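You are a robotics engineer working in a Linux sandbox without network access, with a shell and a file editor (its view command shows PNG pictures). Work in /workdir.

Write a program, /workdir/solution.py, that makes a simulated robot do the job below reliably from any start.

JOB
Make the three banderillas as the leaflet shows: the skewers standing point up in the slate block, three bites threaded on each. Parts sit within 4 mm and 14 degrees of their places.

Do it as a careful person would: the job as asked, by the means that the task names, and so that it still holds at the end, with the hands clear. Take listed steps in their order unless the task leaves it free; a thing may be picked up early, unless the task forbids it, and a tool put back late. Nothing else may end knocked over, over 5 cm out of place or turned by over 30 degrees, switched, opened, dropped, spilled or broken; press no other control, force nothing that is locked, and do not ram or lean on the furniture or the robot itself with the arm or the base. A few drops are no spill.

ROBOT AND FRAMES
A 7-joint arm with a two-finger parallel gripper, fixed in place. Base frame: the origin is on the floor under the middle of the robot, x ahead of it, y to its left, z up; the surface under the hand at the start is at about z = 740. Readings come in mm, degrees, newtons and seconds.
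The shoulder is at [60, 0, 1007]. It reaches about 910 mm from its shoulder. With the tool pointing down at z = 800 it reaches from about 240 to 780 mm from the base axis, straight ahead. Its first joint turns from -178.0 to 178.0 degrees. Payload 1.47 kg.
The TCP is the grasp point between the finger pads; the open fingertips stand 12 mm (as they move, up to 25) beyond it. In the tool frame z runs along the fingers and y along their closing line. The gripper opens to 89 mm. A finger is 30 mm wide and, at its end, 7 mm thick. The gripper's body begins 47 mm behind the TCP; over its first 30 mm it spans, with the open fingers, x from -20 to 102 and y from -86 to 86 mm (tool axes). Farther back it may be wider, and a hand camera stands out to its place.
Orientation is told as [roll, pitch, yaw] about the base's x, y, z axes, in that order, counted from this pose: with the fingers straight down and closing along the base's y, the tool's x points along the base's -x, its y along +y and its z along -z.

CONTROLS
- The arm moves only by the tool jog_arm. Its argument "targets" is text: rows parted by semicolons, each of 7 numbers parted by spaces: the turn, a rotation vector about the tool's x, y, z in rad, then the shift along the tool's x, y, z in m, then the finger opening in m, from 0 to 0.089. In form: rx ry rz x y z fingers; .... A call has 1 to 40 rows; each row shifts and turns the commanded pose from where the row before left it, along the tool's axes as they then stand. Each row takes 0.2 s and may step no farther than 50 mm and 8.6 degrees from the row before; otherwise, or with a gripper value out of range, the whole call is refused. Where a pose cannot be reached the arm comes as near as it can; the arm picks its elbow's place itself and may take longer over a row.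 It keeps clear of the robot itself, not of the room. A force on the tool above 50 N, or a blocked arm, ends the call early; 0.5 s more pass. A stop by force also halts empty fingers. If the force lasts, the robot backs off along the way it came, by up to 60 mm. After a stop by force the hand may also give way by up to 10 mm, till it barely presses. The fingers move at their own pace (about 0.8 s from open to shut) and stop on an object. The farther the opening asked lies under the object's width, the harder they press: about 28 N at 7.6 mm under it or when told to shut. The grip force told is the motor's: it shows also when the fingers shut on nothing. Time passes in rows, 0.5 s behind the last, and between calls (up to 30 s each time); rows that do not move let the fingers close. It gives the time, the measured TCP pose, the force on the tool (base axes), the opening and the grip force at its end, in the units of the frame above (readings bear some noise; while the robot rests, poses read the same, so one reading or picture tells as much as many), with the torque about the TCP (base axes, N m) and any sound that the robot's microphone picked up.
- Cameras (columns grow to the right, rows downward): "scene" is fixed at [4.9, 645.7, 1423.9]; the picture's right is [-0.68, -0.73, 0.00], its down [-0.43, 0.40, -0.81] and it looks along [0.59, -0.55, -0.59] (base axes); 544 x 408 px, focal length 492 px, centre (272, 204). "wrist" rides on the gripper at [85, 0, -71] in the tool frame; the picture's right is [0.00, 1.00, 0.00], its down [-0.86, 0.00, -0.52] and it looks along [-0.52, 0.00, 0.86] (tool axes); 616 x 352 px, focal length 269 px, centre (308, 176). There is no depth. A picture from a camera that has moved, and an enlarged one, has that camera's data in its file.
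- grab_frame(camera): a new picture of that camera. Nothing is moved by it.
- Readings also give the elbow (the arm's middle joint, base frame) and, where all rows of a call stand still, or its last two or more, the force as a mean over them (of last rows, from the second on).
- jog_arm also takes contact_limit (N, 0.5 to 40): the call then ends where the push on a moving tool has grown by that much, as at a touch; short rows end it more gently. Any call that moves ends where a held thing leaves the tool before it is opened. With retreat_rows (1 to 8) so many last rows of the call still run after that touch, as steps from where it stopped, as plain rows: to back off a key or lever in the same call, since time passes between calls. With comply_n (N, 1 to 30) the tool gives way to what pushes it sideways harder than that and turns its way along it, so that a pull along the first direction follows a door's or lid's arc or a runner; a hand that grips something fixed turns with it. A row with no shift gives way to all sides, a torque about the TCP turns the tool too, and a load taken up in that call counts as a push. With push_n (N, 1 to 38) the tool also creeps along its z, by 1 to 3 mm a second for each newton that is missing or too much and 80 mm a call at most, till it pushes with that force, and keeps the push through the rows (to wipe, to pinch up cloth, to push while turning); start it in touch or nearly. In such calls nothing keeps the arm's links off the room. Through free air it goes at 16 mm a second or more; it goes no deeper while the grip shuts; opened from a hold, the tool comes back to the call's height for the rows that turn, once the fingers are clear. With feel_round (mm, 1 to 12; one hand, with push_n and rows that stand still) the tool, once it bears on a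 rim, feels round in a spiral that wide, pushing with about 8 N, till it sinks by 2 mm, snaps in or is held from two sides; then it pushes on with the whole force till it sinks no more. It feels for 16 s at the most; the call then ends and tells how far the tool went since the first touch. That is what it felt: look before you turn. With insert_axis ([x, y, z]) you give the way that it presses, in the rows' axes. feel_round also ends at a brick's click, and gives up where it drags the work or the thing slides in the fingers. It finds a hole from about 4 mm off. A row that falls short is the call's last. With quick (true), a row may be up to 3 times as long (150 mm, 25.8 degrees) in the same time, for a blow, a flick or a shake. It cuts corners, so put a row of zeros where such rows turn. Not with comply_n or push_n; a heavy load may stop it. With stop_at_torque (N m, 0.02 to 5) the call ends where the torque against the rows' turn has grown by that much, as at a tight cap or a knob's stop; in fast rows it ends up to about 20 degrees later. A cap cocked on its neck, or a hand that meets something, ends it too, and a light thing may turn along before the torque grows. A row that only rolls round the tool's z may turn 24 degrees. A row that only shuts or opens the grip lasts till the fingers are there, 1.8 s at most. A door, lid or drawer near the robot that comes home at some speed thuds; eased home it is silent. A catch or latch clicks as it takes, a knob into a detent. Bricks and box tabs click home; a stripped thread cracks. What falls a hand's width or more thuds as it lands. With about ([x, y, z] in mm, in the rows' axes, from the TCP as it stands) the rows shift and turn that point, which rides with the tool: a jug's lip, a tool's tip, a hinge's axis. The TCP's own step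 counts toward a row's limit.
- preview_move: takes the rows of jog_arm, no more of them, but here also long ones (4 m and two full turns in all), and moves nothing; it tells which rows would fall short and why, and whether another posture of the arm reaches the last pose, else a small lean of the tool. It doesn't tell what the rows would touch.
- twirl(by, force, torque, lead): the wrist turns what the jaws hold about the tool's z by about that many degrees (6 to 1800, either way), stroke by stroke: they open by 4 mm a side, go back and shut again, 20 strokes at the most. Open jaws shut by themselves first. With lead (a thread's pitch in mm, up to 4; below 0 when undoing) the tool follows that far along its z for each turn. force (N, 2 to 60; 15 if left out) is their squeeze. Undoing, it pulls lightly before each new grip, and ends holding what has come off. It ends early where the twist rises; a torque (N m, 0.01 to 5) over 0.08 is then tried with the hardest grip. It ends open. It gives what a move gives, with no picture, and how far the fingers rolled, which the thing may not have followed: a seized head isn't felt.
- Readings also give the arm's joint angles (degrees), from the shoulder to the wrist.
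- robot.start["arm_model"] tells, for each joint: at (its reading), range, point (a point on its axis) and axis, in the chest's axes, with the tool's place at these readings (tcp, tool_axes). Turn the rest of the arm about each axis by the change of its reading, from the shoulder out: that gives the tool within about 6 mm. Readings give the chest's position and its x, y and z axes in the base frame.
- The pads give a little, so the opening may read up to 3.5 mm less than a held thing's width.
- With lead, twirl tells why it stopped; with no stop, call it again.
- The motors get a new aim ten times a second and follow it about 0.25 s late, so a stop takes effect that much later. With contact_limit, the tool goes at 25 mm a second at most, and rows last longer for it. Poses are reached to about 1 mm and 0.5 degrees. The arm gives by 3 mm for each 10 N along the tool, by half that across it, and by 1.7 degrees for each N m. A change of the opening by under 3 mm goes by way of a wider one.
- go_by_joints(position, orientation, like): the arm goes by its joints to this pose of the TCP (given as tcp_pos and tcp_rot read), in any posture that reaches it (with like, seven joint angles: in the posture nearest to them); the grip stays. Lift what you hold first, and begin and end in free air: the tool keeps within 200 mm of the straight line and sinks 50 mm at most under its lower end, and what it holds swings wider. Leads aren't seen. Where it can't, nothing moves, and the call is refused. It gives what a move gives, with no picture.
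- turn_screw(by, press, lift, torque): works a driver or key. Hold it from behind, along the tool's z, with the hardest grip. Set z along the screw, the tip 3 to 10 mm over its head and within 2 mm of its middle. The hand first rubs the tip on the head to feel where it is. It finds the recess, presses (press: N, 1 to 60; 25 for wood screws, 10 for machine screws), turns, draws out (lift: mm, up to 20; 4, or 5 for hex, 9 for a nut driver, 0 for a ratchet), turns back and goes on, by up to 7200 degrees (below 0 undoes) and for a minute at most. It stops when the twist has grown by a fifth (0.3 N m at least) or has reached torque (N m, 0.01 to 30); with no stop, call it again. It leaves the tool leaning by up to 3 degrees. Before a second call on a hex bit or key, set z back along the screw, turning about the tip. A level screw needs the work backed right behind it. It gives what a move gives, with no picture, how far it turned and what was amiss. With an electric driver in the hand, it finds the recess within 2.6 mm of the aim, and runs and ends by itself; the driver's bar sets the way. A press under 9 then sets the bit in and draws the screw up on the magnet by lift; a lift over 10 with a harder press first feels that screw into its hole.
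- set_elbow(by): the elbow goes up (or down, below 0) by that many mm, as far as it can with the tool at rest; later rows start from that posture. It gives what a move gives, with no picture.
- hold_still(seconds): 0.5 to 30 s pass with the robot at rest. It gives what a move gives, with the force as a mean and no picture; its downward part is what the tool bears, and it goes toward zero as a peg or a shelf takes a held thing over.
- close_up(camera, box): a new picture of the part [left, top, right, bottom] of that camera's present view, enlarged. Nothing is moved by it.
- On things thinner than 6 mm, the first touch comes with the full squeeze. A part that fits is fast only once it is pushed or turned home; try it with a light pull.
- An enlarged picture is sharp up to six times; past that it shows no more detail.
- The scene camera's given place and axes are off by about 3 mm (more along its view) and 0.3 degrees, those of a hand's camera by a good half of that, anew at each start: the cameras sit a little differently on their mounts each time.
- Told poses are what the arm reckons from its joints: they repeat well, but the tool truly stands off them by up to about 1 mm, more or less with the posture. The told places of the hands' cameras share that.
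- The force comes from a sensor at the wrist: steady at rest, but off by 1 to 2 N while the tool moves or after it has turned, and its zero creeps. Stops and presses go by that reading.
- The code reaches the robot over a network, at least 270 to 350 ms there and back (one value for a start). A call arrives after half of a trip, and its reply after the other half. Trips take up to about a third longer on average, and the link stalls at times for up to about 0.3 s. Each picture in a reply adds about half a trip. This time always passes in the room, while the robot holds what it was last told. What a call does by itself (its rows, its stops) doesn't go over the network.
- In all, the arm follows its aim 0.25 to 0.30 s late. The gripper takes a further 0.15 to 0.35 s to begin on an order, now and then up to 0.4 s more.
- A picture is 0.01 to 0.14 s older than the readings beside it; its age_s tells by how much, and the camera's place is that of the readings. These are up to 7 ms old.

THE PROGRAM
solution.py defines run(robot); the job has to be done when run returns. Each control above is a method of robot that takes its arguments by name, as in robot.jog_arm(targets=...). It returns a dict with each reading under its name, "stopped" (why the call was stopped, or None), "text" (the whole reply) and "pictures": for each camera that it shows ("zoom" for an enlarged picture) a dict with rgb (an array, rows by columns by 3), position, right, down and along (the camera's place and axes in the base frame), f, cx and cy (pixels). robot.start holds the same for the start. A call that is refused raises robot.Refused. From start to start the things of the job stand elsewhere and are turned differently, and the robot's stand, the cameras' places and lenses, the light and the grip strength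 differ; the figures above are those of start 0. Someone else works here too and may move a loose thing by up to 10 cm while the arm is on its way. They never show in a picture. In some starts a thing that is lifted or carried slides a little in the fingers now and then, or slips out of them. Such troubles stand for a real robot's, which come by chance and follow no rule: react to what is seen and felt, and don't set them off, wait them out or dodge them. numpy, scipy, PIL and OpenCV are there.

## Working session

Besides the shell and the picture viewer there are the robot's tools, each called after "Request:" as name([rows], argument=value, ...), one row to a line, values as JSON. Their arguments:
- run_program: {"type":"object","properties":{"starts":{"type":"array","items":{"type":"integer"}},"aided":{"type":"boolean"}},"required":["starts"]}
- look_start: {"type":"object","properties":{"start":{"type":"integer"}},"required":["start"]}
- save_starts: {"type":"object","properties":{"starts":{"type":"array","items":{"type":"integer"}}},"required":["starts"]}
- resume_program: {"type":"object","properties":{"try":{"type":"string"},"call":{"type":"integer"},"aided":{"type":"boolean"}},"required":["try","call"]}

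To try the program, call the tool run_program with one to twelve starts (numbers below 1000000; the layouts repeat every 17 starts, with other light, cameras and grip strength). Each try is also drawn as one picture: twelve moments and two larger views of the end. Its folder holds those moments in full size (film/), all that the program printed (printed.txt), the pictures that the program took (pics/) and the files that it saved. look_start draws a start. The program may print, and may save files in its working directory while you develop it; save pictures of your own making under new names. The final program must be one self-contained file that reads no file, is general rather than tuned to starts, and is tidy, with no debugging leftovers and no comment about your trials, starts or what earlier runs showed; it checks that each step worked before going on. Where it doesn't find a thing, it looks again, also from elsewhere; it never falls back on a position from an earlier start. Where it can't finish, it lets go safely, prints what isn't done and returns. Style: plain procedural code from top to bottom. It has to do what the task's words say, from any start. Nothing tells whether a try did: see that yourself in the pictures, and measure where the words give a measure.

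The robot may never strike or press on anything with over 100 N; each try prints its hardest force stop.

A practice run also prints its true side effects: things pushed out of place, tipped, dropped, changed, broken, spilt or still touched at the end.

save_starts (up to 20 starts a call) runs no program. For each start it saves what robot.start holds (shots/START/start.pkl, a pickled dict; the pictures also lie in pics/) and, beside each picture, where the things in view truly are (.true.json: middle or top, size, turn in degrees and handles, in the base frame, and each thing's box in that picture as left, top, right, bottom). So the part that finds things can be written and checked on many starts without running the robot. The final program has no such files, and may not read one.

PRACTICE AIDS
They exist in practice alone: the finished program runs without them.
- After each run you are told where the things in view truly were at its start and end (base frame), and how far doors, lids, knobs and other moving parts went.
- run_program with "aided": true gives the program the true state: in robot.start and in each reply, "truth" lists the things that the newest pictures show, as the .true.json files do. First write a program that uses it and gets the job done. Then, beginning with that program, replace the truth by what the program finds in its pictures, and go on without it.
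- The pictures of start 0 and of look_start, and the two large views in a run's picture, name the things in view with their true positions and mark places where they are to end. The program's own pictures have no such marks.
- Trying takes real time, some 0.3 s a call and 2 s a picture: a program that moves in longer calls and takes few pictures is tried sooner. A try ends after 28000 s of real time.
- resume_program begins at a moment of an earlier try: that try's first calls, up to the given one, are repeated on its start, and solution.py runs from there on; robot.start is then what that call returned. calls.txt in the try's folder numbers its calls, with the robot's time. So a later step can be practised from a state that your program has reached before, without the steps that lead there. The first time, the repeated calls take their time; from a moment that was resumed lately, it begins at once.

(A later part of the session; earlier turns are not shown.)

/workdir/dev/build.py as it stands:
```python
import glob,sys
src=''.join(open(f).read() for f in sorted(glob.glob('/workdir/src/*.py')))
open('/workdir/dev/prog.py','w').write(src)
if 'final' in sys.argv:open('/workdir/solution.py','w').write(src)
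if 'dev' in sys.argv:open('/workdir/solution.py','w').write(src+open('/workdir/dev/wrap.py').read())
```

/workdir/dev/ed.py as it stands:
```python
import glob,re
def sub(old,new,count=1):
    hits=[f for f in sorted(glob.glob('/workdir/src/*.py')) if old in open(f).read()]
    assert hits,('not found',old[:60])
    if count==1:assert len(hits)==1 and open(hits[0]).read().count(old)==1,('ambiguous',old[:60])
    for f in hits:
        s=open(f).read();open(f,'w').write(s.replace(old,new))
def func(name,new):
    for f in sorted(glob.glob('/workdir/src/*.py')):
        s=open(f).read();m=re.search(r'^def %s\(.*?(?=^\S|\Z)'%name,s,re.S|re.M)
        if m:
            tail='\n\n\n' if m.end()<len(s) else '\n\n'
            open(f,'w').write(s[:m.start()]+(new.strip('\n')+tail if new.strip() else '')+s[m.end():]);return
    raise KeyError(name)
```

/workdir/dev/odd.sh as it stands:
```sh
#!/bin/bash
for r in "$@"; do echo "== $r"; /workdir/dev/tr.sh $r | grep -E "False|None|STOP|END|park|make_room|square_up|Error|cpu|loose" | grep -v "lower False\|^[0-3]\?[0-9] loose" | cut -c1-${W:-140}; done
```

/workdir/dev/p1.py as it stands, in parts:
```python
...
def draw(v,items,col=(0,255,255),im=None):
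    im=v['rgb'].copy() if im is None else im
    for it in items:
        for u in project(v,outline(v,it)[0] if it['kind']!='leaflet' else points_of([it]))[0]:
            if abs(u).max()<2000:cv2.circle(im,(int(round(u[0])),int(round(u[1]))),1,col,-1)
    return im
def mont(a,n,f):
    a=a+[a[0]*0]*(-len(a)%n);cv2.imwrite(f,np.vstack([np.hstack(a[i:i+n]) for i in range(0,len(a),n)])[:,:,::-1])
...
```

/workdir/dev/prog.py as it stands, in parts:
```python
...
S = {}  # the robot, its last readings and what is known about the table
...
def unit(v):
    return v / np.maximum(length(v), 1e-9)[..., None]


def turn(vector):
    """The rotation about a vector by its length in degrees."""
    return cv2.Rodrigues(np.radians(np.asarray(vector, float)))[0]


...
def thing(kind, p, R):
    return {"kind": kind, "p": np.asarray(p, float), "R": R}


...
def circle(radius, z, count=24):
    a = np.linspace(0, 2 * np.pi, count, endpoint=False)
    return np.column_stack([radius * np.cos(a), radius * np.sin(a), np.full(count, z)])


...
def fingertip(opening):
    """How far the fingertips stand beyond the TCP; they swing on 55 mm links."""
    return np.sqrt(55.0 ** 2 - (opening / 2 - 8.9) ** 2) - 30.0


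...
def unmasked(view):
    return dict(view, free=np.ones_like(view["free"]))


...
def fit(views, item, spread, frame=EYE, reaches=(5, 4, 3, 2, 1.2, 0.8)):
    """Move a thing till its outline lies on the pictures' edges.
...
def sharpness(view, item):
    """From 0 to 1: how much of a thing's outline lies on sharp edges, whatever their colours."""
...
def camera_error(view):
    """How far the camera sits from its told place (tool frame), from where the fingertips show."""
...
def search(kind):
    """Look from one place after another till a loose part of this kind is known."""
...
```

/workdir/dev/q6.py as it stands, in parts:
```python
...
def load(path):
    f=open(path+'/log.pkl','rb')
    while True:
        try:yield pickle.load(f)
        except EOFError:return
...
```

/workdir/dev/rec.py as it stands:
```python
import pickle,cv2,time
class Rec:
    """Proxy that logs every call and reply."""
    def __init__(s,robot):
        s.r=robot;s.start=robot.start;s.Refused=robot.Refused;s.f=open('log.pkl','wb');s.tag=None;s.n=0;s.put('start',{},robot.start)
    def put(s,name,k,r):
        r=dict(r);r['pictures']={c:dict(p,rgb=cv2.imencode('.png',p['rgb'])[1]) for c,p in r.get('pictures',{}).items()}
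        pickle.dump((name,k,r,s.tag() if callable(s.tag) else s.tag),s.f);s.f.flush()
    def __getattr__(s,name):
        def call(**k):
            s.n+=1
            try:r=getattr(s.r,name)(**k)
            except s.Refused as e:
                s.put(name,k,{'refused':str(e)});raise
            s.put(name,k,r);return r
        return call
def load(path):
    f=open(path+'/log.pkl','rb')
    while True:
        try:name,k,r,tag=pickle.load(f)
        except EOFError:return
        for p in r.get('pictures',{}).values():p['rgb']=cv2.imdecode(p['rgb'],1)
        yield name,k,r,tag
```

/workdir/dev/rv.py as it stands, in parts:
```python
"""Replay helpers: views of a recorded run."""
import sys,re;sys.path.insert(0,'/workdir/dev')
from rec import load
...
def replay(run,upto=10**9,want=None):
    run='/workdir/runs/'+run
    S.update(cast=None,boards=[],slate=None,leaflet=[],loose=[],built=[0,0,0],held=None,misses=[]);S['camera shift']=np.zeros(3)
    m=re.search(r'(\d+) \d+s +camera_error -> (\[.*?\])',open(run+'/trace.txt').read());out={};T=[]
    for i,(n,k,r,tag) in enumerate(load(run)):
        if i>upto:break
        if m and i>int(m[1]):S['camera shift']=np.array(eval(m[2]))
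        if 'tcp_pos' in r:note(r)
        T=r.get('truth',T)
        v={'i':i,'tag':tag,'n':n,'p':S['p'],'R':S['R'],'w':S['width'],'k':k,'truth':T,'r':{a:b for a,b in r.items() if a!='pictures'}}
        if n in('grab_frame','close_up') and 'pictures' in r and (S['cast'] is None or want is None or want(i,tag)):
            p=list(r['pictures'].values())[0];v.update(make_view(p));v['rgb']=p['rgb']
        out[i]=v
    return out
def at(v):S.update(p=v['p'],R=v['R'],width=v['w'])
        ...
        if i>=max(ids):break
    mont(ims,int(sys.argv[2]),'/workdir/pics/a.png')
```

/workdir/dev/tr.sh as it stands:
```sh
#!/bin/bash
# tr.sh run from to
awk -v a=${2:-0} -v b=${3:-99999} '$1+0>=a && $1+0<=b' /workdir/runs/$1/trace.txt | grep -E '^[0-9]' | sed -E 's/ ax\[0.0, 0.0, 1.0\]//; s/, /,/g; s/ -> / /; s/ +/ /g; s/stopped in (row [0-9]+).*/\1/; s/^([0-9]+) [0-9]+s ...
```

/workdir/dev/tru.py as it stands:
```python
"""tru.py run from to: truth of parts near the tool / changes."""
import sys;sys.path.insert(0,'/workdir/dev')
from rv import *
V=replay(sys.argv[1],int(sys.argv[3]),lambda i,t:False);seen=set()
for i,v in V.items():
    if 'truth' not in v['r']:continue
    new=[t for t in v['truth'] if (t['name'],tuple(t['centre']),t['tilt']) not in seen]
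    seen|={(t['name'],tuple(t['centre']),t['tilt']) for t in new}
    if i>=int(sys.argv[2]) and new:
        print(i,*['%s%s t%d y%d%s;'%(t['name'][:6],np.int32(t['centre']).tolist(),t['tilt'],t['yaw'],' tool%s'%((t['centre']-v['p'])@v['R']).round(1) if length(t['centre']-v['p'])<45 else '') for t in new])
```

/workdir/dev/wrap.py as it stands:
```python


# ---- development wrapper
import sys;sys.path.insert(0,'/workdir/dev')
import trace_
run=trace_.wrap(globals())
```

Request:
run_program(starts=[5,6,7,9,25,30], aided=true)

```text
start 5: the program ran to its end; ended at 1148 s after 600 calls; force stops 0; side effects: none; picture: runs/025_start5/film.png
truly, at the start (base frame, mm): slate block middle [470.0, 21.0, 756.0], turned -166.0 degrees; skewer middle [720.0, 264.0, 746.0], turned 99.0 degrees; cheese cube middle [678.0, 309.0, 750.0], turned -24.0 degrees; cherry pepper middle [732.0, 103.0, 750.0], turned -24.0 degrees; green olive middle [448.0, 125.0, 753.0], turned -89.0 degrees; skewer middle [758.0, -140.0, 746.0], turned 97.0 degrees; chorizo piece middle [543.0, -371.0, 749.0], turned 26.0 degrees; cocktail onion middle [563.0, 148.0, 749.0], turned -140.0 degrees; black olive middle [453.0, -95.0, 751.0], turned 12.0 degrees; skewer middle [700.0, -173.0, 746.0], turned 93.0 degrees; cheese cube middle [630.0, 47.0, 750.0], turned 118.0 degrees; cherry pepper middle [777.0, -263.0, 750.0], turned -85.0 degrees; green olive middle [663.0, -13.0, 753.0], turned -110.0 degrees; small board middle [595.0, -180.0, 745.0], turned -90.0 degrees
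truly, at the end (base frame, mm): slate block middle [438.0, 118.0, 756.0], turned 147.0 degrees; skewer middle [720.0, 264.0, 746.0], turned 99.0 degrees; cheese cube middle [678.0, 308.0, 750.0], turned -21.0 degrees; green olive middle [464.0, 154.0, 753.0], turned -100.0 degrees; skewer middle [371.0, 162.0, 814.0], turned 57.0 degrees; cocktail onion middle [563.0, 148.0, 749.0], turned -140.0 degrees; black olive middle [453.0, -95.0, 751.0], turned 12.0 degrees; skewer middle [436.0, 123.0, 834.0], turned -32.0 degrees; cheese cube middle [630.0, 47.0, 750.0], turned 118.0 degrees; green olive middle [663.0, -13.0, 753.0], turned -110.0 degrees; small board middle [595.0, 340.0, 745.0], turned -90.0 degrees; leaflet middle [904.0, 132.0, 873.0], turned -96.0 degrees
('dev abort')
                              ^^^^^^^^^^^^^^^^^^^^^^^^^^^^^^^
RuntimeError: dev abort

start 6: the program ran to its end; ended at 533 s after 292 calls; force stops 0; side effects: none; picture: runs/025_start6/film.png
truly, at the start (base frame, mm): slate block middle [567.0, 23.0, 756.0], turned 1.0 degrees; skewer middle [762.0, 333.0, 746.0], turned 81.0 degrees; cheese cube middle [622.0, 449.0, 760.0], turned -82.0 degrees; cherry pepper middle [338.0, 221.0, 750.0], turned 45.0 degrees; green olive middle [673.0, 542.0, 753.0], turned -63.0 degrees; skewer middle [752.0, -33.0, 746.0], turned 83.0 degrees; chorizo piece middle [399.0, 179.0, 749.0], turned -142.0 degrees; cocktail onion middle [724.0, 223.0, 749.0], turned 62.0 degrees; black olive middle [627.0, 164.0, 751.0], turned 95.0 degrees; skewer middle [678.0, -182.0, 746.0], turned 88.0 degrees; cheese cube middle [626.0, 218.0, 750.0], turned -172.0 degrees; cherry pepper middle [838.0, -105.0, 750.0], turned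 69.0 degrees; green olive middle [598.0, -98.0, 763.0], turned -68.0 degrees; small board middle [573.0, 365.0, 745.0], turned -84.0 degrees
truly, at the end (base frame, mm): slate block middle [567.0, 23.0, 756.0], turned 1.0 degrees; skewer middle [488.0, 21.0, 814.0], turned -89.0 degrees; cheese cube middle [488.0, 21.0, 798.0], turned -89.0 degrees; cherry pepper middle [648.0, 25.0, 818.0], turned 16.0 degrees; green olive middle [487.0, 21.0, 842.0], turned -35.0 degrees; skewer middle [567.0, 23.0, 814.0], turned -89.0 degrees; chorizo piece middle [568.0, 23.0, 797.0], turned -151.0 degrees; cocktail onion middle [568.0, 24.0, 815.0], turned 69.0 degrees; black olive middle [568.0, 24.0, 836.0], turned 152.0 degrees; skewer middle [648.0, 25.0, 814.0], turned -89.0 degrees; cheese cube middle [648.0, 25.0, 798.0], turned -179.0 degrees; cherry pepper middle [488.0, 22.0, 818.0], turned 143.0 degrees; green olive middle [647.0, 25.0, 842.0], turned -146.0 degrees; small board middle [573.0, 365.0, 745.0], turned -84.0 degrees; leaflet middle [907.0, 183.0, 873.0], turned -93.0 degrees; small board middle [546.0, -135.0, 745.0], turned -97.0 degrees

start 7: the program ran to its end; ended at 556 s after 287 calls; force stops 0; side effects: none; picture: runs/025_start7/film.png
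truly, at the start (base frame, mm): slate block middle [423.0, 152.0, 756.0], turned 145.0 degrees; skewer middle [599.0, 309.0, 746.0], turned 82.0 degrees; cheese cube middle [541.0, 450.0, 751.0], turned -56.0 degrees; cherry pepper middle [670.0, 357.0, 750.0], turned -163.0 degrees; green olive middle [613.0, 623.0, 753.0], turned 121.0 degrees; skewer middle [783.0, -46.0, 746.0], turned 90.0 degrees; chorizo piece middle [720.0, 144.0, 749.0], turned -76.0 degrees; cocktail onion middle [576.0, 54.0, 749.0], turned 76.0 degrees; black olive middle [783.0, 100.0, 751.0], turned -151.0 degrees; skewer middle [742.0, -109.0, 746.0], turned 94.0 degrees; cheese cube middle [654.0, 136.0, 750.0], turned 115.0 degrees; cherry pepper middle [832.0, -72.0, 750.0], turned 57.0 degrees; green olive middle [736.0, 30.0, 753.0], turned -134.0 degrees; small board middle [595.0, -80.0, 745.0], turned -90.0 degrees
truly, at the end (base frame, mm): slate block middle [423.0, 152.0, 756.0], turned 145.0 degrees; skewer middle [357.0, 197.0, 814.0], turned -124.0 degrees; cheese cube middle [489.0, 106.0, 798.0], turned -125.0 degrees; cherry pepper middle [356.0, 197.0, 818.0], turned 131.0 degrees; green olive middle [490.0, 106.0, 842.0], turned 145.0 degrees; skewer middle [489.0, 107.0, 814.0], turned -125.0 degrees; chorizo piece middle [423.0, 151.0, 797.0], turned -79.0 degrees; cocktail onion middle [423.0, 151.0, 815.0], turned 65.0 degrees; black olive middle [423.0, 152.0, 836.0], turned -135.0 degrees; skewer middle [423.0, 152.0, 814.0], turned -125.0 degrees; cheese cube middle [356.0, 197.0, 798.0], turned 56.0 degrees; cherry pepper middle [489.0, 107.0, 818.0], turned 131.0 degrees; green olive middle [357.0, 197.0, 842.0], turned 161.0 degrees; small board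 middle [465.0, 482.0, 745.0], turned -112.0 degrees; small board middle [595.0, -80.0, 745.0], turned -90.0 degrees

start 9: the program ran to its end; ended at 642 s after 337 calls; force stops 0; side effects: none; picture: runs/025_start9/film.png
truly, at the start (base frame, mm): slate block middle [453.0, 137.0, 756.0], turned -65.0 degrees; skewer middle [737.0, 332.0, 746.0], turned 79.0 degrees; cheese cube middle [484.0, 401.0, 760.0], turned -150.0 degrees; cherry pepper middle [418.0, 435.0, 750.0], turned 180.0 degrees; green olive middle [665.0, 301.0, 753.0], turned 142.0 degrees; skewer middle [782.0, -154.0, 746.0], turned 103.0 degrees; chorizo piece middle [486.0, -96.0, 749.0], turned 35.0 degrees; cocktail onion middle [728.0, 147.0, 749.0], turned 176.0 degrees; black olive middle [853.0, -103.0, 751.0], turned -13.0 degrees; skewer middle [719.0, -68.0, 746.0], turned 88.0 degrees; cheese cube middle [754.0, -152.0, 751.0], turned 155.0 degrees; cherry pepper middle [641.0, -276.0, 750.0], turned 43.0 degrees; green olive middle [692.0, -154.0, 750.0], turned 161.0 degrees
truly, at the end (base frame, mm): slate block middle [453.0, 137.0, 756.0], turned -65.0 degrees; skewer middle [487.0, 65.0, 814.0], turned -63.0 degrees; cheese cube middle [420.0, 209.0, 798.0], turned 115.0 degrees; cherry pepper middle [420.0, 210.0, 818.0], turned 170.0 degrees; green olive middle [487.0, 64.0, 842.0], turned 96.0 degrees; skewer middle [420.0, 210.0, 814.0], turned -65.0 degrees; chorizo piece middle [453.0, 138.0, 797.0], turned 31.0 degrees; cocktail onion middle [453.0, 138.0, 815.0], turned 158.0 degrees; black olive middle [453.0, 138.0, 836.0], turned 27.0 degrees; skewer middle [454.0, 137.0, 814.0], turned -65.0 degrees; cheese cube middle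 [486.0, 64.0, 798.0], turned 24.0 degrees; cherry pepper middle [487.0, 64.0, 818.0], turned 40.0 degrees; green olive middle [419.0, 210.0, 842.0], turned 105.0 degrees; small board middle [595.0, -130.0, 745.0], turned -90.0 degrees

start 25: the program ran to its end; ended at 806 s after 458 calls; force stops 0; side effects: none; picture: runs/025_start25/film.png
truly, at the start (base frame, mm): slate block middle [445.0, 49.0, 756.0], turned -95.0 degrees; skewer middle [700.0, 278.0, 746.0], turned 100.0 degrees; cheese cube middle [610.0, 240.0, 750.0], turned -171.0 degrees; cherry pepper middle [573.0, 411.0, 760.0], turned 109.0 degrees; green olive middle [461.0, 385.0, 753.0], turned -34.0 degrees; skewer middle [812.0, -88.0, 746.0], turned 121.0 degrees; chorizo piece middle [791.0, 47.0, 749.0], turned -39.0 degrees; cocktail onion middle [634.0, 376.0, 759.0], turned 51.0 degrees; black olive middle [507.0, -175.0, 749.0], turned 83.0 degrees; skewer middle [709.0, -71.0, 746.0], turned 102.0 degrees; cheese cube middle [717.0, 99.0, 750.0], turned 114.0 degrees; cherry pepper middle [605.0, 101.0, 750.0], turned -166.0 degrees; green olive middle [726.0, 153.0, 753.0], turned 24.0 degrees; small board middle [593.0, -110.0, 745.0], turned -88.0 degrees
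truly, at the end (base frame, mm): slate block middle [445.0, 49.0, 756.0], turned -95.0 degrees; skewer middle [439.0, -31.0, 814.0], turned 175.0 degrees; cheese cube middle [453.0, 129.0, 798.0], turned 174.0 degrees; cherry pepper middle [439.0, -31.0, 818.0], turned 166.0 degrees; green olive middle [452.0, 129.0, 842.0], turned -103.0 degrees; skewer middle [453.0, 129.0, 814.0], turned 175.0 degrees; chorizo piece middle [445.0, 49.0, 797.0], turned -43.0 degrees; cocktail onion middle [445.0, 49.0, 815.0], turned 47.0 degrees; black olive middle [445.0, 50.0, 836.0], turned 168.0 degrees; skewer middle [445.0, 49.0, 814.0], turned 175.0 degrees; cheese cube middle [438.0, -31.0, 798.0], turned -97.0 degrees; cherry pepper middle [452.0, 129.0, 818.0], turned -116.0 degrees; green olive middle [438.0, -31.0, 842.0], turned 47.0 degrees; small board middle [593.0, -110.0, 745.0], turned -88.0 degrees

start 30: the program ran to its end; ended at 632 s after 348 calls; force stops 0; side effects: none; picture: runs/025_start30/film.png
truly, at the start (base frame, mm): slate block middle [558.0, 121.0, 756.0], turned -170.0 degrees; skewer middle [671.0, 466.0, 746.0], turned 73.0 degrees; cheese cube middle [473.0, 239.0, 750.0], turned 143.0 degrees; cherry pepper middle [572.0, 458.0, 760.0], turned -46.0 degrees; green olive middle [659.0, 259.0, 753.0], turned 72.0 degrees; skewer middle [767.0, -72.0, 746.0], turned 93.0 degrees; chorizo piece middle [718.0, -72.0, 753.0], turned 89.0 degrees; cocktail onion middle [617.0, 332.0, 749.0], turned -170.0 degrees; black olive middle [719.0, 92.0, 751.0], turned 19.0 degrees; skewer middle [690.0, -98.0, 746.0], turned 101.0 degrees; cheese cube middle [619.0, -130.0, 760.0], turned -118.0 degrees; cherry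 pepper middle [566.0, -150.0, 760.0], turned 50.0 degrees; green olive middle [718.0, -105.0, 753.0], turned 103.0 degrees
truly, at the end (base frame, mm): slate block middle [558.0, 121.0, 756.0], turned -170.0 degrees; skewer middle [479.0, 106.0, 814.0], turned -80.0 degrees; cheese cube middle [638.0, 133.0, 798.0], turned 99.0 degrees; cherry pepper middle [479.0, 107.0, 818.0], turned 7.0 degrees; green olive middle [638.0, 134.0, 842.0], turned 69.0 degrees; skewer middle [558.0, 121.0, 814.0], turned -80.0 degrees; chorizo piece middle [558.0, 121.0, 797.0], turned 166.0 degrees; cocktail onion middle [558.0, 121.0, 815.0], turned -119.0 degrees; black olive middle [558.0, 121.0, 836.0], turned 23.0 degrees; skewer middle [637.0, 134.0, 814.0], turned -80.0 degrees; cheese cube middle [479.0, 106.0, 798.0], turned -80.0 degrees; cherry pepper middle [638.0, 134.0, 818.0], turned 41.0 degrees; green olive middle [479.0, 107.0, 842.0], turned 122.0 degrees; small board middle [507.0, 490.0, 745.0], turned -62.0 degrees; leaflet middle [895.0, 237.0, 873.0], turned -91.0 degrees; small board middle [532.0, -77.0, 745.0], turned -66.0 degrees
```

```bash
cd /workdir && dev/tr.sh 025_start5 25 150 | grep -v "take_posture" | cut -c1-130 | head -90; python dev/tru.py 025_start5 25 150 | cut -c1-170 | head -50
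```

```text
25 loose +gre(450,130) - zooms 1
34 loose +che(670,310) pep(720,110) -ske(710,300L) che(680,300) pep(730,100) zooms 7
34 hole_order [0,1,2] 
34 hole_order [0,2,1] 
34 hole_order [0,2,1] 
34 hole_order [0,2,1] 
38 loose +pep(730,100) -pep(720,110) zooms 2
39 look_closely True skewer[750.8,-94.9,746.0] ax[0.11,-0.99,0.0] yaw-83 ma0.89 me0.92
39 plan_pick {cost=3.00 p=[753.2,-113.6,770.0] R=(y81 t25 r0) above=[-17,65,0,45,26,76,74] opening=34.04 direct=True} 
42 fit skewer[753.2,-94.6,746.0] ax[0.11,-0.99,0.0] yaw-83 ma0.75 me0.92 
44 lower True err[0.4,-0.3,0.6] F[-0.1,0.1,0.1]
46 pick True w12.0
49 measure_held True skewer[-10.7,-1.3,34.5] ax[0.91,0.01,-0.42] yaw0 w12.0 {m=0.70 n=60 c=0.70}
49 update_slate True slate[469.9,20.7,756.0] yaw14 ma0.64
52 measure_held True skewer[-10.7,-1.4,34.9] ax[0.91,0.01,-0.42] yaw0 w12.0 {m=0.71 n=1 c=0.71}
52 update_slate True slate[469.6,22.2,755.9] yaw14 ma0.45
53 lower True err[0.2,-0.5,-0.4] F[0.3,0.0,0.1]
54 STOP [401.3,-22.7,808.4] F[0.0,0.2,-0.1] row 32
54 lower False err[1.2,1.8,10.1] F[0.0,0.2,-0.1]
58 measure_held True skewer[-10.4,-1.3,34.7] ax[0.91,0.01,-0.42] yaw0 w12.0 {m=0.72 n=1 c=0.72}
58 find_slabs [slate[469.7,22.1,756.0] yaw14 ma0.43] 
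58 update_slate False slate[469.6,22.2,755.9] yaw14 ma0.45
60 update_slate True slate[471.2,21.3,755.9] yaw14 ma0.55
61 seen_seated None 
62 seen_seated None 
63 seen_seated None 
63 inspect_block True [0,0,0]
66 measure_held True skewer[-10.0,-1.5,34.6] ax[0.91,0.01,-0.42] yaw0 w12.0 {m=0.72 n=1 c=0.72}
66 find_slabs [slate[469.6,22.1,756.0] yaw14 ma0.42] 
66 update_slate False slate[471.2,21.3,755.9] yaw14 ma0.55
67 lower True err[-0.1,-0.0,-0.1] F[0.1,0.2,-0.1]
68 STOP [402.3,-23.4,808.1] F[-0.4,-0.6,0.7] row 32
68 lower False err[1.1,1.0,10.5] F[-0.4,-0.6,0.7]
72 measure_held True skewer[-9.8,-1.0,34.8] ax[0.9,0.01,-0.43] yaw0 w12.0 {m=0.72 n=1 c=0.72}
72 find_slabs [slate[469.8,22.1,756.0] yaw14 ma0.42] 
72 update_slate False slate[471.2,21.3,755.9] yaw14 ma0.55
74 update_slate True slate[471.4,21.1,755.9] yaw14 ma0.56
75 seen_seated None 
76 seen_seated None 
77 seen_seated None 
77 inspect_block True [0,0,0]
80 measure_held True skewer[-9.9,-1.3,34.1] ax[0.9,0.01,-0.43] yaw0 w12.0 {m=0.72 n=1 c=0.72}
80 find_slabs [slate[469.6,22.0,756.0] yaw14 ma0.43] 
80 update_slate False slate[471.4,21.1,755.9] yaw14 ma0.56
81 lower True err[-0.3,-0.6,0.2] F[-0.1,0.0,0.0]
82 STOP [402.1,-24.7,807.9] F[-0.1,0.1,-0.1] row 31
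82 lower False err[0.7,0.7,10.4] F[-0.1,0.1,-0.1]
86 measure_held True skewer[-9.0,-1.5,34.4] ax[0.9,0.01,-0.44] yaw0 w12.0 {m=0.74 n=1 c=0.74}
86 find_slabs [slate[469.4,22.4,756.0] yaw14 ma0.41] 
86 update_slate False slate[471.4,21.1,755.9] yaw14 ma0.56
88 update_slate True slate[471.4,21.4,756.0] yaw14 ma0.53
89 seen_seated None 
90 seen_seated None 
91 seen_seated None 
91 inspect_block True [0,0,0]
94 measure_held True skewer[-9.2,-1.4,34.1] ax[0.9,0.01,-0.44] yaw0 w12.0 {m=0.73 n=1 c=0.73}
94 find_slabs [slate[469.9,21.9,756.0] yaw14 ma0.43] 
94 update_slate False slate[471.4,21.4,756.0] yaw14 ma0.53
95 lower True err[0.4,-0.2,-0.4] F[-0.1,0.0,0.0]
96 STOP [401.8,-21.2,807.9] F[-0.4,-0.3,0.7] row 31
96 lower False err[1.1,1.1,10.7] F[-0.4,-0.3,0.7]
100 measure_held True skewer[-8.9,-1.3,34.3] ax[0.9,0.01,-0.44] yaw0 w12.0 {m=0.73 n=1 c=0.73}
100 update_slate True slate[469.9,20.8,756.0] yaw14 ma0.63
101 lower True err[-0.1,0.0,-0.1] F[-0.1,-0.1,-0.1]
102 STOP [402.1,-23.4,807.5] F[0.1,0.1,1.2] row 31
102 lower False err[0.9,0.9,10.4] F[0.1,0.1,1.2]
106 measure_held True skewer[-8.8,-1.3,34.0] ax[0.9,0.01,-0.44] yaw0 w12.0 {m=0.73 n=1 c=0.73}
106 find_slabs [slate[469.8,20.8,756.0] yaw14 ma0.62] 
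106 update_slate True slate[469.8,20.8,756.0] yaw14 ma0.62
107 lower True err[-0.4,0.2,-0.2] F[-0.1,0.2,-0.2]
108 lower True err[-0.2,1.8,-0.0] F[-0.8,3.2,1.5]
108 lower_onto_seat True 
111 seen_seated skewer[391.3,1.0,770.0] yaw14 ma0.60 hi-0.03 as0.00 
112 release_at_seat True 
112 add_part[0,0] True 
115 loose +oni(560,140) -oni(560,150) zooms 1
116 look_closely True skewer[694.9,-128.1,746.0] ax[0.06,-1.0,0.0] yaw-86 ma0.90 me0.93
116 plan_pick {cost=1.45 p=[695.9,-146.8,770.0] R=(y93 t25 r0) above=[-21,56,0,59,24,77,58] opening=26.00 direct=True} 
119 fit skewer[697.3,-127.3,746.0] ax[0.06,-1.0,0.0] yaw-86 ma0.78 me0.93 
121 lower True err[-0.5,-0.3,-0.2] F[0.0,0.0,0.2]
123 pick True w12.0
126 measure_held True skewer[-7.8,-0.7,31.4] ax[0.9,0.01,-0.44] yaw0 w12.0 {m=0.72 n=1 c=0.72}
126 update_slate True slate[465.5,20.9,756.0] yaw14 ma0.52
129 measure_held True skewer[-8.5,-0.6,32.3] ax[0.9,0.01,-0.44] yaw0 w12.0 {m=0.71 n=1 c=0.71}
129 update_slate True slate[465.3,20.7,756.0] yaw14 ma0.52
130 lower True err[0.0,0.2,-0.3] F[-0.3,0.0,0.0]
131 STOP [459.9,45.6,807.1] F[0.2,-0.7,1.1] row 31
131 lower False err[1.2,0.5,7.2] F[0.2,-0.7,1.1]
135 measure_held True skewer[-8.5,-0.5,32.5] ax[0.9,0.0,-0.44] yaw0 w12.0 {m=0.71 n=1 c=0.71}
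135 update_slate True slate[465.3,20.8,756.0] yaw14 ma0.53
35 leafle[904, 132, 873] t0 y-96;
45 skewer[752, -138, 746] t91 y20 tool[32.7  0.2 11.8];
46 skewer[752, -138, 785] t91 y20 tool[33.9  0.3 12.3];
47 skewer[390, 3, 854] t1 y107 tool[33.5 -0.4 12.3];
48 skewer[391, 3, 854] t1 y107 tool[33.4  0.5 12. ];
50 skewer[393, -1, 859] t1 y106 tool[32.8 -0.4 12.4];
53 skewer[394, -1, 843] t1 y107 tool[33.3  0.3 11.8];
54 skewer[395, 1, 834] t1 y106 tool[33.5  0.2 11.6];
55 skewer[395, 1, 860] t0 y106 tool[33.6  0.3 11.6];
56 skewer[393, 0, 860] t0 y106 tool[33.7  0.2 12. ];
59 skewer[505, -107, 910] t4 y107 tool[33.1  0.2 11.5];
64 skewer[395, -1, 859] t1 y105 tool[33.3  0.2 11.5];
67 skewer[395, 0, 843] t1 y105 tool[33.8  0.1 12. ];
68 skewer[396, 0, 834] t0 y105 tool[33.7 -0.3 11.1];
69 skewer[396, 1, 860] t0 y105 tool[33.8  0.2 11.7];
70 skewer[395, -1, 860] t0 y105 tool[33.7  0.  11.1];
73 skewer[504, -109, 910] t3 y106 tool[33.8  0.2 10.7];
78 skewer[394, 0, 860] t1 y105 tool[34.4 -0.3 11.3];
80 skewer[395, -1, 860] t1 y105 tool[33.8  0.4 10.2];
81 skewer[396, -2, 843] t1 y105 tool[33.3  0.8 11.4];
82 skewer[396, -1, 834] t0 y105 tool[34.1 -0.2 11. ];
83 skewer[396, -1, 860] t0 y104 tool[34.1  0.3 11.1];
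84 skewer[396, 0, 860] t0 y104 tool[34.   0.6 10.8];
87 skewer[504, -108, 911] t3 y105 tool[34.5  0.5 11.1];
92 skewer[395, 1, 859] t1 y104 tool[34.3  0.  11.3];
93 skewer[395, 0, 859] t1 y104 tool[33.9 -0.2 10.4];
95 skewer[395, 2, 843] t1 y104 tool[34.7  0.1 11.1];
96 skewer[396, 3, 834] t1 y104 tool[34.3  0.3 11. ];
97 skewer[395, 3, 859] t1 y104 tool[34.1  0.1 10.5];
98 skewer[394, 0, 859] t1 y104 tool[34.  -0.1 10.9];
102 skewer[396, 0, 834] t1 y105 tool[34.4 -0.1 10.2];
103 skewer[396, 1, 859] t1 y105 tool[34.4  0.3 10.7];
104 skewer[393, 0, 859] t1 y105 tool[34.5 -0.1 11. ];
107 skewer[392, -1, 843] t1 y105 tool[34.3  0.5 10.4];
108 skewer[392, 1, 826] t0 y105 tool[35.2  0.2 10.6];
109 skewer[392, 1, 814] t0 y104 tool[25.2  0.5 17.3];
122 skewer[699, -173, 746] t90 y9 tool[34.4  0.4 10.3];
123 skewer[700, -174, 786] t90 y10 tool[35.6 -0.4 10.4];
124 skewer[470, 21, 854] t0 y-75 tool[34.5  0.2 10.8];
125 skewer[470, 21, 855] t0 y-75 tool[35.4  0.2 10.4];
126 skewer[470, 22, 855] t0 y-75 tool[35.  -0.   9.5];
127 skewer[466, 21, 857] t1 y-75 tool[34.6 -0.5 10.5];
130 skewer[465, 22, 842] t1 y-76 tool[34.3 -0.4 10.1];
131 skewer[466, 22, 834] t1 y-76 tool[34.8 -0.2 10.2];
132 skewer[466, 22, 858] t1 y-76 tool[35.  -0.6 10.3];
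133 skewer[464, 22, 859] t1 y-76 tool[35.   0.2  9.9];
134 skewer[465, 22, 859] t1 y-76 tool[35.1 -0.7 10.2];
137 skewer[465, 22, 834] t0 y-76 tool[34.8 -0.5  9.8];
138 skewer[466, 22, 859] t1 y-76 tool[35.1 -0.6 10. ];
139 skewer[466, 21, 859] t1 y-76 tool[35.5 -0.3 10.7];
```

```bash
cd /workdir && dev/tr.sh 025_start5 0 25 | cut -c1-200; grep -h camera_error runs/02[235]*/trace.txt; cat > dev/q7.py <<'E'
import sys;sys.path.insert(0,'/workdir/dev')
from rv import *
ids=[4,48,49,125]
V=replay('025_start5',130,lambda i,t:i in ids)
sl=thing('slate',[470,21,756],turn([0,0,14]))
mont([draw(V[i],[sl]) for i in ids],2,'/workdir/pics/a.png')
E
python dev/q7.py
```

```text
1 take_posture True [14,-46,0,160,1,21,-1]
4 camera_error [-3.8,0.5,5.5] 
6 take_posture True [44,-46,1,160,1,21,0]
8 take_posture True [-15,-46,0,160,0,21,0]
9 find_leaflet [leaflet[901.3,133.3,872.5] yaw-6 ma0.55] 
9 find_slabs [board[592.6,-176.4,745.0] yaw89 ma0.65,board[593.9,340.8,745.0] ax[0.0,0.0,1.0] yaw89 ma0.56] 
9 find_slabs [slate[468.6,22.5,756.0] yaw14 ma0.45] 
22 loose +che(630,50) oni(560,150) ske(690,-130L) cho(540,-370) gre(660,-10) pep(770,-260) ske(750,-100L) che(680,300) ske(710,300L) pep(730,100) bla(450,-90) - zooms 11
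25 loose +gre(450,130) - zooms 1
4 5s  camera_error -> [2.1, -0.2, -2.4] 
4 6s  camera_error -> [-0.4, -0.8, -2.5] 
4 6s  camera_error -> [1.9, 0.6, -2.4] 
4 6s  camera_error -> [-0.8, 0.5, 0.5] 
4 6s  camera_error -> [-2.4, -1.2, 2.9] 
4 5s  camera_error -> [-0.4, -0.6, 2.0] 
4 6s  camera_error -> [-1.4, 1.3, -1.3] 
4 6s  camera_error -> [-0.1, -1.1, 2.7] 
4 6s  camera_error -> [-3.8, 0.5, 5.5] 
4 6s  camera_error -> [0.2, -0.6, -0.0] 
4 5s  camera_error -> [0.3, -0.7, -2.5] 
4 5s  camera_error -> [-1.4, 0.9, 1.9] 
```

View /workdir/pics/a.png

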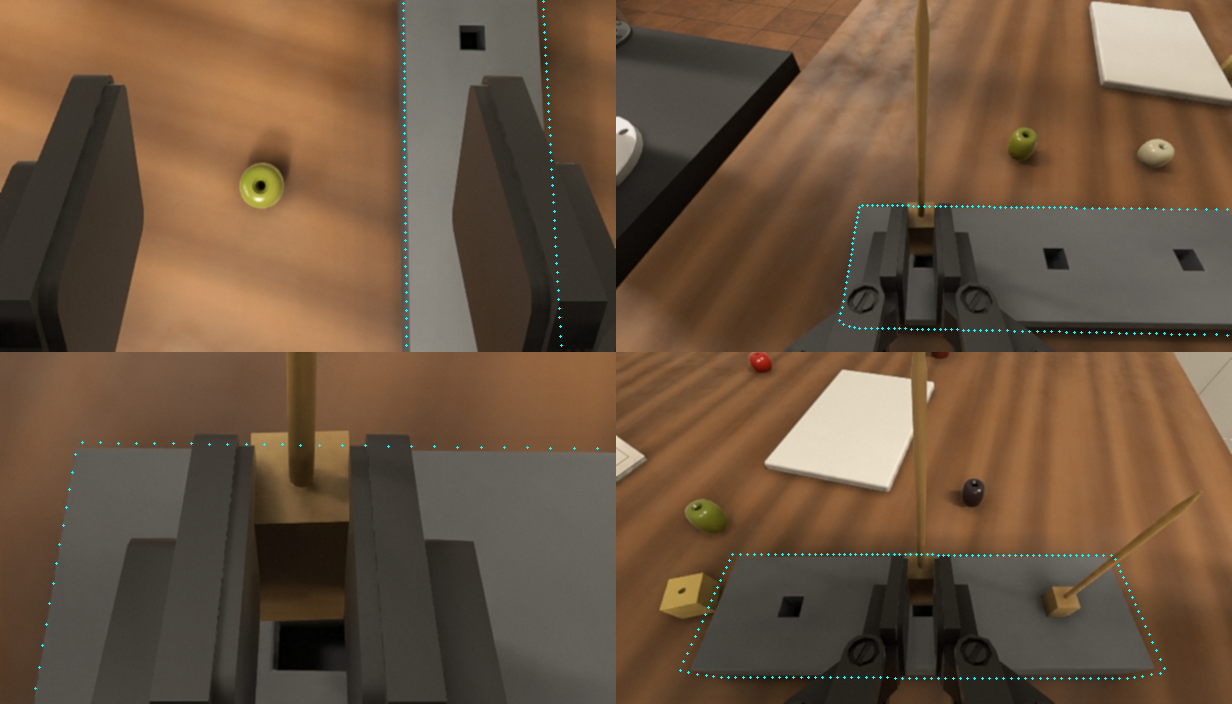

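```bash
cd /workdir && cat > dev/cal.py <<'E'
import sys,glob,pickle,os;sys.path.insert(0,'/workdir/dev')
from rv import *
C=pickle.load(open('/tmp/cal.pkl','rb')) if os.path.exists('/tmp/cal.pkl') else {}
for f in sorted(glob.glob('runs/0[12]*/trace.txt')):
    run=f.split('/')[1];st=run.split('start')[1]
    m=re.search(r'(\d+) \d+s +camera_error',open(f).read())
    if st in C or not m:continue
    C[st]=replay(run,int(m[1]))[int(m[1])]
pickle.dump(C,open('/tmp/cal.pkl','wb'))
def model():
    half, tip = S["width"] / 2, fingertip(S["width"])
    finger = np.vstack([circle(radius, half + y)[:, [0, 2, 1]] + [x, 0, z]
                        for y, radius in ((0, 2), (2, 3), (7, 3))
                        for x in (-12, 12) for z in (tip - 3, tip - 42)])
    return dict(thing("fingers", S["p"], S["R"]), pieces=[finger, finger * [1, -1, 1]])
ims=[]
for st,v in C.items():
    at(v);f=model();u=unmasked(v);ray=unit(S['p']+S['R'][:,2]*20-v['at'])
    F=[fit([u],dict(f,p=f['p']+ray*d),(3,3,3,0,0,0),reaches=r) for d in (-6,-3,0,3,6) for r in ((3,2,1.2,.8,.5,.4),)]
    print(st,camera_error(v).round(1),'|',*['%s m%.2f s%.2f'%(((S['p']-s['p'])@S['R']).round(1),s['match'],sharpness(u,s)) for s in F[::2]])
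    if st in('5','6','14','25'):ims.append(draw(v,[dict(f,p=S['p']-S['R']@camera_error(v))]))
mont(ims,2,'pics/a.png')
E
python dev/cal.py
```

```text
0 [ 2.4 -0.1 -2.2] | [ 2.4 -0.1 -2. ] m0.67 s0.74 [ 2.4 -0.1 -2.1] m0.68 s0.75 [ 2.4 -0.1 -2.2] m0.68 s0.75
2 [ 3.6  1.1 -2. ] | [-0.3 -0.2  2.8] m0.46 s0.55 [ 3.6  1.1 -1.9] m0.68 s0.77 [ 3.7  1.1 -2. ] m0.68 s0.77
3 [-0.4 -0.8 -2.5] | [-0.4 -0.8 -2.4] m0.50 s0.73 [-0.4 -0.8 -2.5] m0.51 s0.74 [-0.3 -0.8 -2.6] m0.51 s0.74
12 [ 1.9  0.6 -2.4] | [-1.8 -0.7  2.4] m0.40 s0.55 [ 1.8  0.6 -2.4] m0.57 s0.77 [ 1.9  0.6 -2.5] m0.57 s0.77
13 [-0.8  0.5  0.5] | [-0.9  0.5  0.5] m0.66 s0.80 [-0.8  0.5  0.5] m0.67 s0.81 [-0.8  0.5  0.4] m0.66 s0.81
14 [-2.4 -1.2  2.9] | [-2.4 -1.2  2.9] m0.63 s0.84 [-2.3 -1.2  2.8] m0.64 s0.85 [ 3.7  1.6 -7.7] m0.38 s0.44
8 [-0.4 -0.6  2. ] | [-0.5 -0.6  2.1] m0.72 s0.80 [-0.4 -0.6  2. ] m0.73 s0.79 [-0.4 -0.6  1.9] m0.74 s0.79
25 [-1.4  1.3 -1.3] | [-1.4  1.3 -1.2] m0.69 s0.80 [-1.4  1.3 -1.3] m0.69 s0.80 [-1.4  1.3 -1.4] m0.70 s0.80
30 [-0.1 -1.1  2.7] | [-0.1 -1.1  2.8] m0.63 s0.81 [-0.1 -1.1  2.7] m0.64 s0.81 [ 5.9  1.5 -6.7] m0.35 s0.43
5 [-3.8  0.5  5.5] | [-3.9  0.5  5.5] m0.41 s0.52 [-1.3  1.3  2.5] m0.40 s0.52 [ 5.4 -0.8 -8.7] m0.39 s0.41
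6 [ 0.2 -0.6 -0. ] | [ 0.1 -0.6  0.1] m0.62 s0.78 [ 0.2 -0.6  0. ] m0.62 s0.78 [ 0.2 -0.6 -0.1] m0.62 s0.79
7 [ 0.3 -0.7 -2.5] | [ 0.2 -0.7 -2.4] m0.63 s0.79 [ 0.3 -0.7 -2.5] m0.63 s0.79 [ 0.3 -0.7 -2.5] m0.63 s0.79
9 [-1.4  0.9  1.9] | [-1.4  0.9  2. ] m0.71 s0.80 [-1.4  0.9  1.9] m0.71 s0.80 [ 4.4 -1.7 -7.2] m0.46 s0.47
```

View /workdir/pics/a.png

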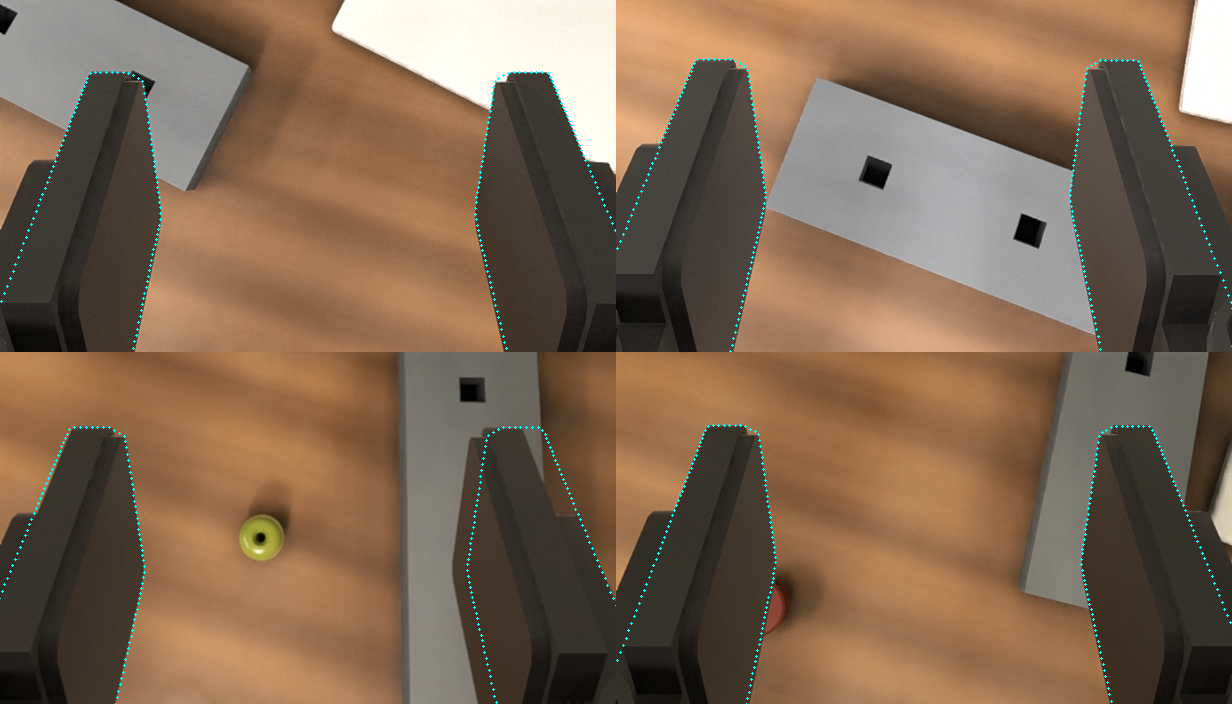

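```bash
cd /workdir && python - <<'E'
import sys;sys.path.insert(0,'dev')
from ed import *
func('camera_error','''
def camera_error(view):
    """How far the camera sits from its told place (tool frame), from where the fingertips show.

    None if they do not show plainly.
    """
    view, half, tip = unmasked(view), S["width"] / 2, fingertip(S["width"])
    finger = np.vstack([circle(radius, half + y)[:, [0, 2, 1]] + [x, 0, z]
                        for y, radius in ((0, 2), (2, 3), (7, 3))
                        for x in (-12, 12) for z in (tip - 3, tip - 42)])
    fingers = dict(thing("fingers", S["p"], S["R"]), pieces=[finger, finger * [1, -1, 1]])
    guesses = [dict(fingers, p=S["p"] + view["axes"] @ shift)
               for shift in itertools.product(range(-4, 5), range(-4, 5, 2), range(-6, 7, 3))]
    fits = [fit([view], guess, (3, 3, 3, 0, 0, 0), reaches=(1.2, 0.8, 0.6, 0.5)) for guess in guesses]
    seen = max(fits, key=lambda fitted: sharpness(view, fitted))
    return (S["p"] - seen["p"]) @ S["R"] if sharpness(view, seen) > 0.6 else None
''')
E
python dev/build.py; time python dev/cal.py | cut -c1-60;  W=150 dev/odd.sh 025_start6 025_start7 025_start9 025_start25 025_start30 | grep -v "unwind\|loose + - " | head -80
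```

```text
0 [ 2.5 -0.1 -2.2] | [ 2.4 -0.1 -2. ] m0.67 s0.74 [ 2.4 -0.1
2 [ 3.7  1.1 -2. ] | [-0.3 -0.2  2.8] m0.46 s0.55 [ 3.6  1.1
3 [-0.3 -0.8 -2.6] | [-0.4 -0.8 -2.4] m0.50 s0.73 [-0.4 -0.8
12 [ 1.9  0.6 -2.5] | [-1.8 -0.7  2.4] m0.40 s0.55 [ 1.8  0.
13 [-0.6  0.4  0.6] | [-0.9  0.5  0.5] m0.66 s0.80 [-0.8  0.
14 [-2.3 -1.2  2.9] | [-2.4 -1.2  2.9] m0.63 s0.84 [-2.3 -1.
8 [-0.5 -0.6  2.1] | [-0.5 -0.6  2.1] m0.72 s0.80 [-0.4 -0.6
25 [-1.3  1.2 -1.2] | [-1.4  1.3 -1.2] m0.69 s0.80 [-1.4  1.
30 [-0.1 -1.1  2.7] | [-0.1 -1.1  2.8] m0.63 s0.81 [-0.1 -1.
5 [-0.3  1.7  1.1] | [-3.9  0.5  5.5] m0.41 s0.52 [-1.3  1.3
6 [ 0.2 -0.6 -0.1] | [ 0.1 -0.6  0.1] m0.62 s0.78 [ 0.2 -0.6
7 [ 0.3 -0.7 -2.6] | [ 0.2 -0.7 -2.4] m0.63 s0.79 [ 0.3 -0.7
9 [-1.3  0.9  2. ] | [-1.4  0.9  2. ] m0.71 s0.80 [-1.4  0.9
== 025_start6
138 loose +cho(400,180) - zooms 1
292 END built [4,4,4] cpu 32
== 025_start7
203 plan_pick {cost=1.53 p=[574.7,49.3,769.8] R=(y-99 t-40 r0) above=[-7,24,-1,118,55,52,-129] opening=37.00 direct=True} cpu5
287 END built [4,4,4] cpu 42
== 025_start9
55 plan_pick {cost=5.40 p=[772.1,-116.4,768.2] R=(y-75 t10 r0) above=[-6,62,-1,50,-10,65,-107] opening=26.00 direct=False} 
64 plan_parking {p=[623.8,205.2,770.6] R=(y155 t11 r0) above=[18,41,0,83,9,65,38]} 
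68 park None 
68 add_part[0,1] False 
124 STOP [496.1,45.6,887.6] F[0.0,0.1,1.4] row 6
130 STOP [495.5,44.8,887.6] F[-0.1,-0.1,1.7] row 6
136 STOP [496.1,43.3,887.6] F[0.0,0.1,1.2] row 5
175 plan_pick {cost=1.54 p=[482.9,-100.5,769.8] R=(y-120 t-40 r0) above=[-29,12,0,136,59,49,-135] opening=41.70 direct=True} cpu5
284 plan_pick {cost=2.25 p=[691.3,-154.9,770.0] R=(y71 t25 r0) above=[-21,46,0,78,29,61,72] opening=30.40 direct=True} cpu4
294 update_slate False slate[453.2,135.9,756.1] yaw114 ma0.96
298 seen_seated None 
300 seen_seated None 
304 update_slate False slate[453.1,136.2,755.7] yaw114 ma0.87
337 END built [4,4,4] cpu 52
== 025_start25
30 plan_pick {cost=4.98 p=[791.4,-54.9,769.0] R=(y-58 t15 r0) above=[-1,60,0,55,-15,58,-115] opening=26.00 direct=False} 
39 plan_parking {p=[420.4,252.4,769.7] R=(y-145 t18 r0) above=[36,20,-1,116,0,61,0]} 
41 STOP [419.7,252.1,770.0] F[-0.1,-0.4,0.9] row 11
43 park None 
43 add_part[0,0] False 
56 update_slate False slate[445.7,48.5,756.0] yaw84 ma0.79
60 seen_seated None 
61 seen_seated None 
62 seen_seated None 
94 look_closely False skewer[423.9,253.4,746.8] ax[-0.82,-0.58,-0.0] yaw-144
94 add_part[0,2] False 
98 loose +ske(420,250L) - zooms 2
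142 STOP [438.9,-39.7,904.6] F[-0.1,0.0,1.2] row 5
148 STOP [438.9,-40.5,904.4] F[-0.2,0.1,1.5] row 6
155 STOP [438.9,-41.5,888.2] F[-0.1,-0.5,-0.8] row 4
186 STOP [460.0,130.9,904.5] F[0.1,0.0,1.3] row 6
204 STOP [459.0,131.0,905.0] F[0.1,-0.1,1.3] row 6
216 STOP [461.6,130.5,904.8] F[0.2,-0.2,1.4] row 6
228 STOP [457.5,131.4,905.0] F[0.2,-0.3,0.8] row 5
234 STOP [459.6,132.2,905.0] F[-0.1,0.3,1.0] row 5
240 STOP [459.6,129.7,904.6] F[0.0,0.1,1.4] row 5
241 lower_onto_seat False 
243 plan_parking {p=[737.4,-59.3,770.1] R=(y175 t-42 r0) above=[-5,39,0,112,0,-13,0]} 
247 park None 
250 seen_seated None 
252 seen_seated None 
254 seen_seated None 
255 add_part[1,2] False 
262 pick False w35.6
262 add_part[1,2] False 
265 loose +che(810,-50) -che(740,-60) zooms 1
265 add_part[1,2] False 
310 plan_pick {cost=1.51 p=[569.9,408.4,779.8] R=(y-143 t-40 r0) above=[42,33,0,117,19,-11,-14] opening=41.60 direct=True} cpu4
426 pick False w33.5
426 add_part[3,1] False 
432 pick False w33.5
432 add_part[3,1] False 
458 END built [4,4,4] cpu 70
== 025_start30
70 plan_pick {cost=10.40 p=[679.6,-54.9,773.9] R=(y92 t20 r-16) above=[-11,34,1,101,36,40,52] opening=17.00 direct=False} 
70 plan_pick {cost=6.83 p=[717.8,-70.0,768.9] R=(y88 t0 r8) above=[-7,57,1,55,-2,76,86] opening=23.00 direct=False} 
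79 measure_held False chorizo[0.0,-0.0,15.2] ax[0.0,0.99,0.14] yaw89 w18.0 {h=0.35 c=0.00}
79 plan_parking {p=[399.4,339.4,769.4] R=(y-135 t0 r8) above=[49,16,-1,125,-12,40,12]} 
81 STOP [400.1,339.9,769.5] F[0.0,0.0,0.3] row 11
83 park None 
83 make_room True 
83 add_part[0,2] False 
118 STOP [477.9,113.1,904.9] F[0.1,-0.2,1.7] row 6
134 lower_onto_seat False 
136 plan_parking {p=[660.0,0.0,770.1] R=(y180 t-42 r0) above=[0,29,0,131,0,-22,0]} 
140 park None 
143 seen_seated None 
145 seen_seated None 
147 seen_seated None 
148 add_part[1,0] False 
348 END built [4,4,4] cpu 40
real	0m33.023s
user	0m32.960s
sys	0m0.083s
```

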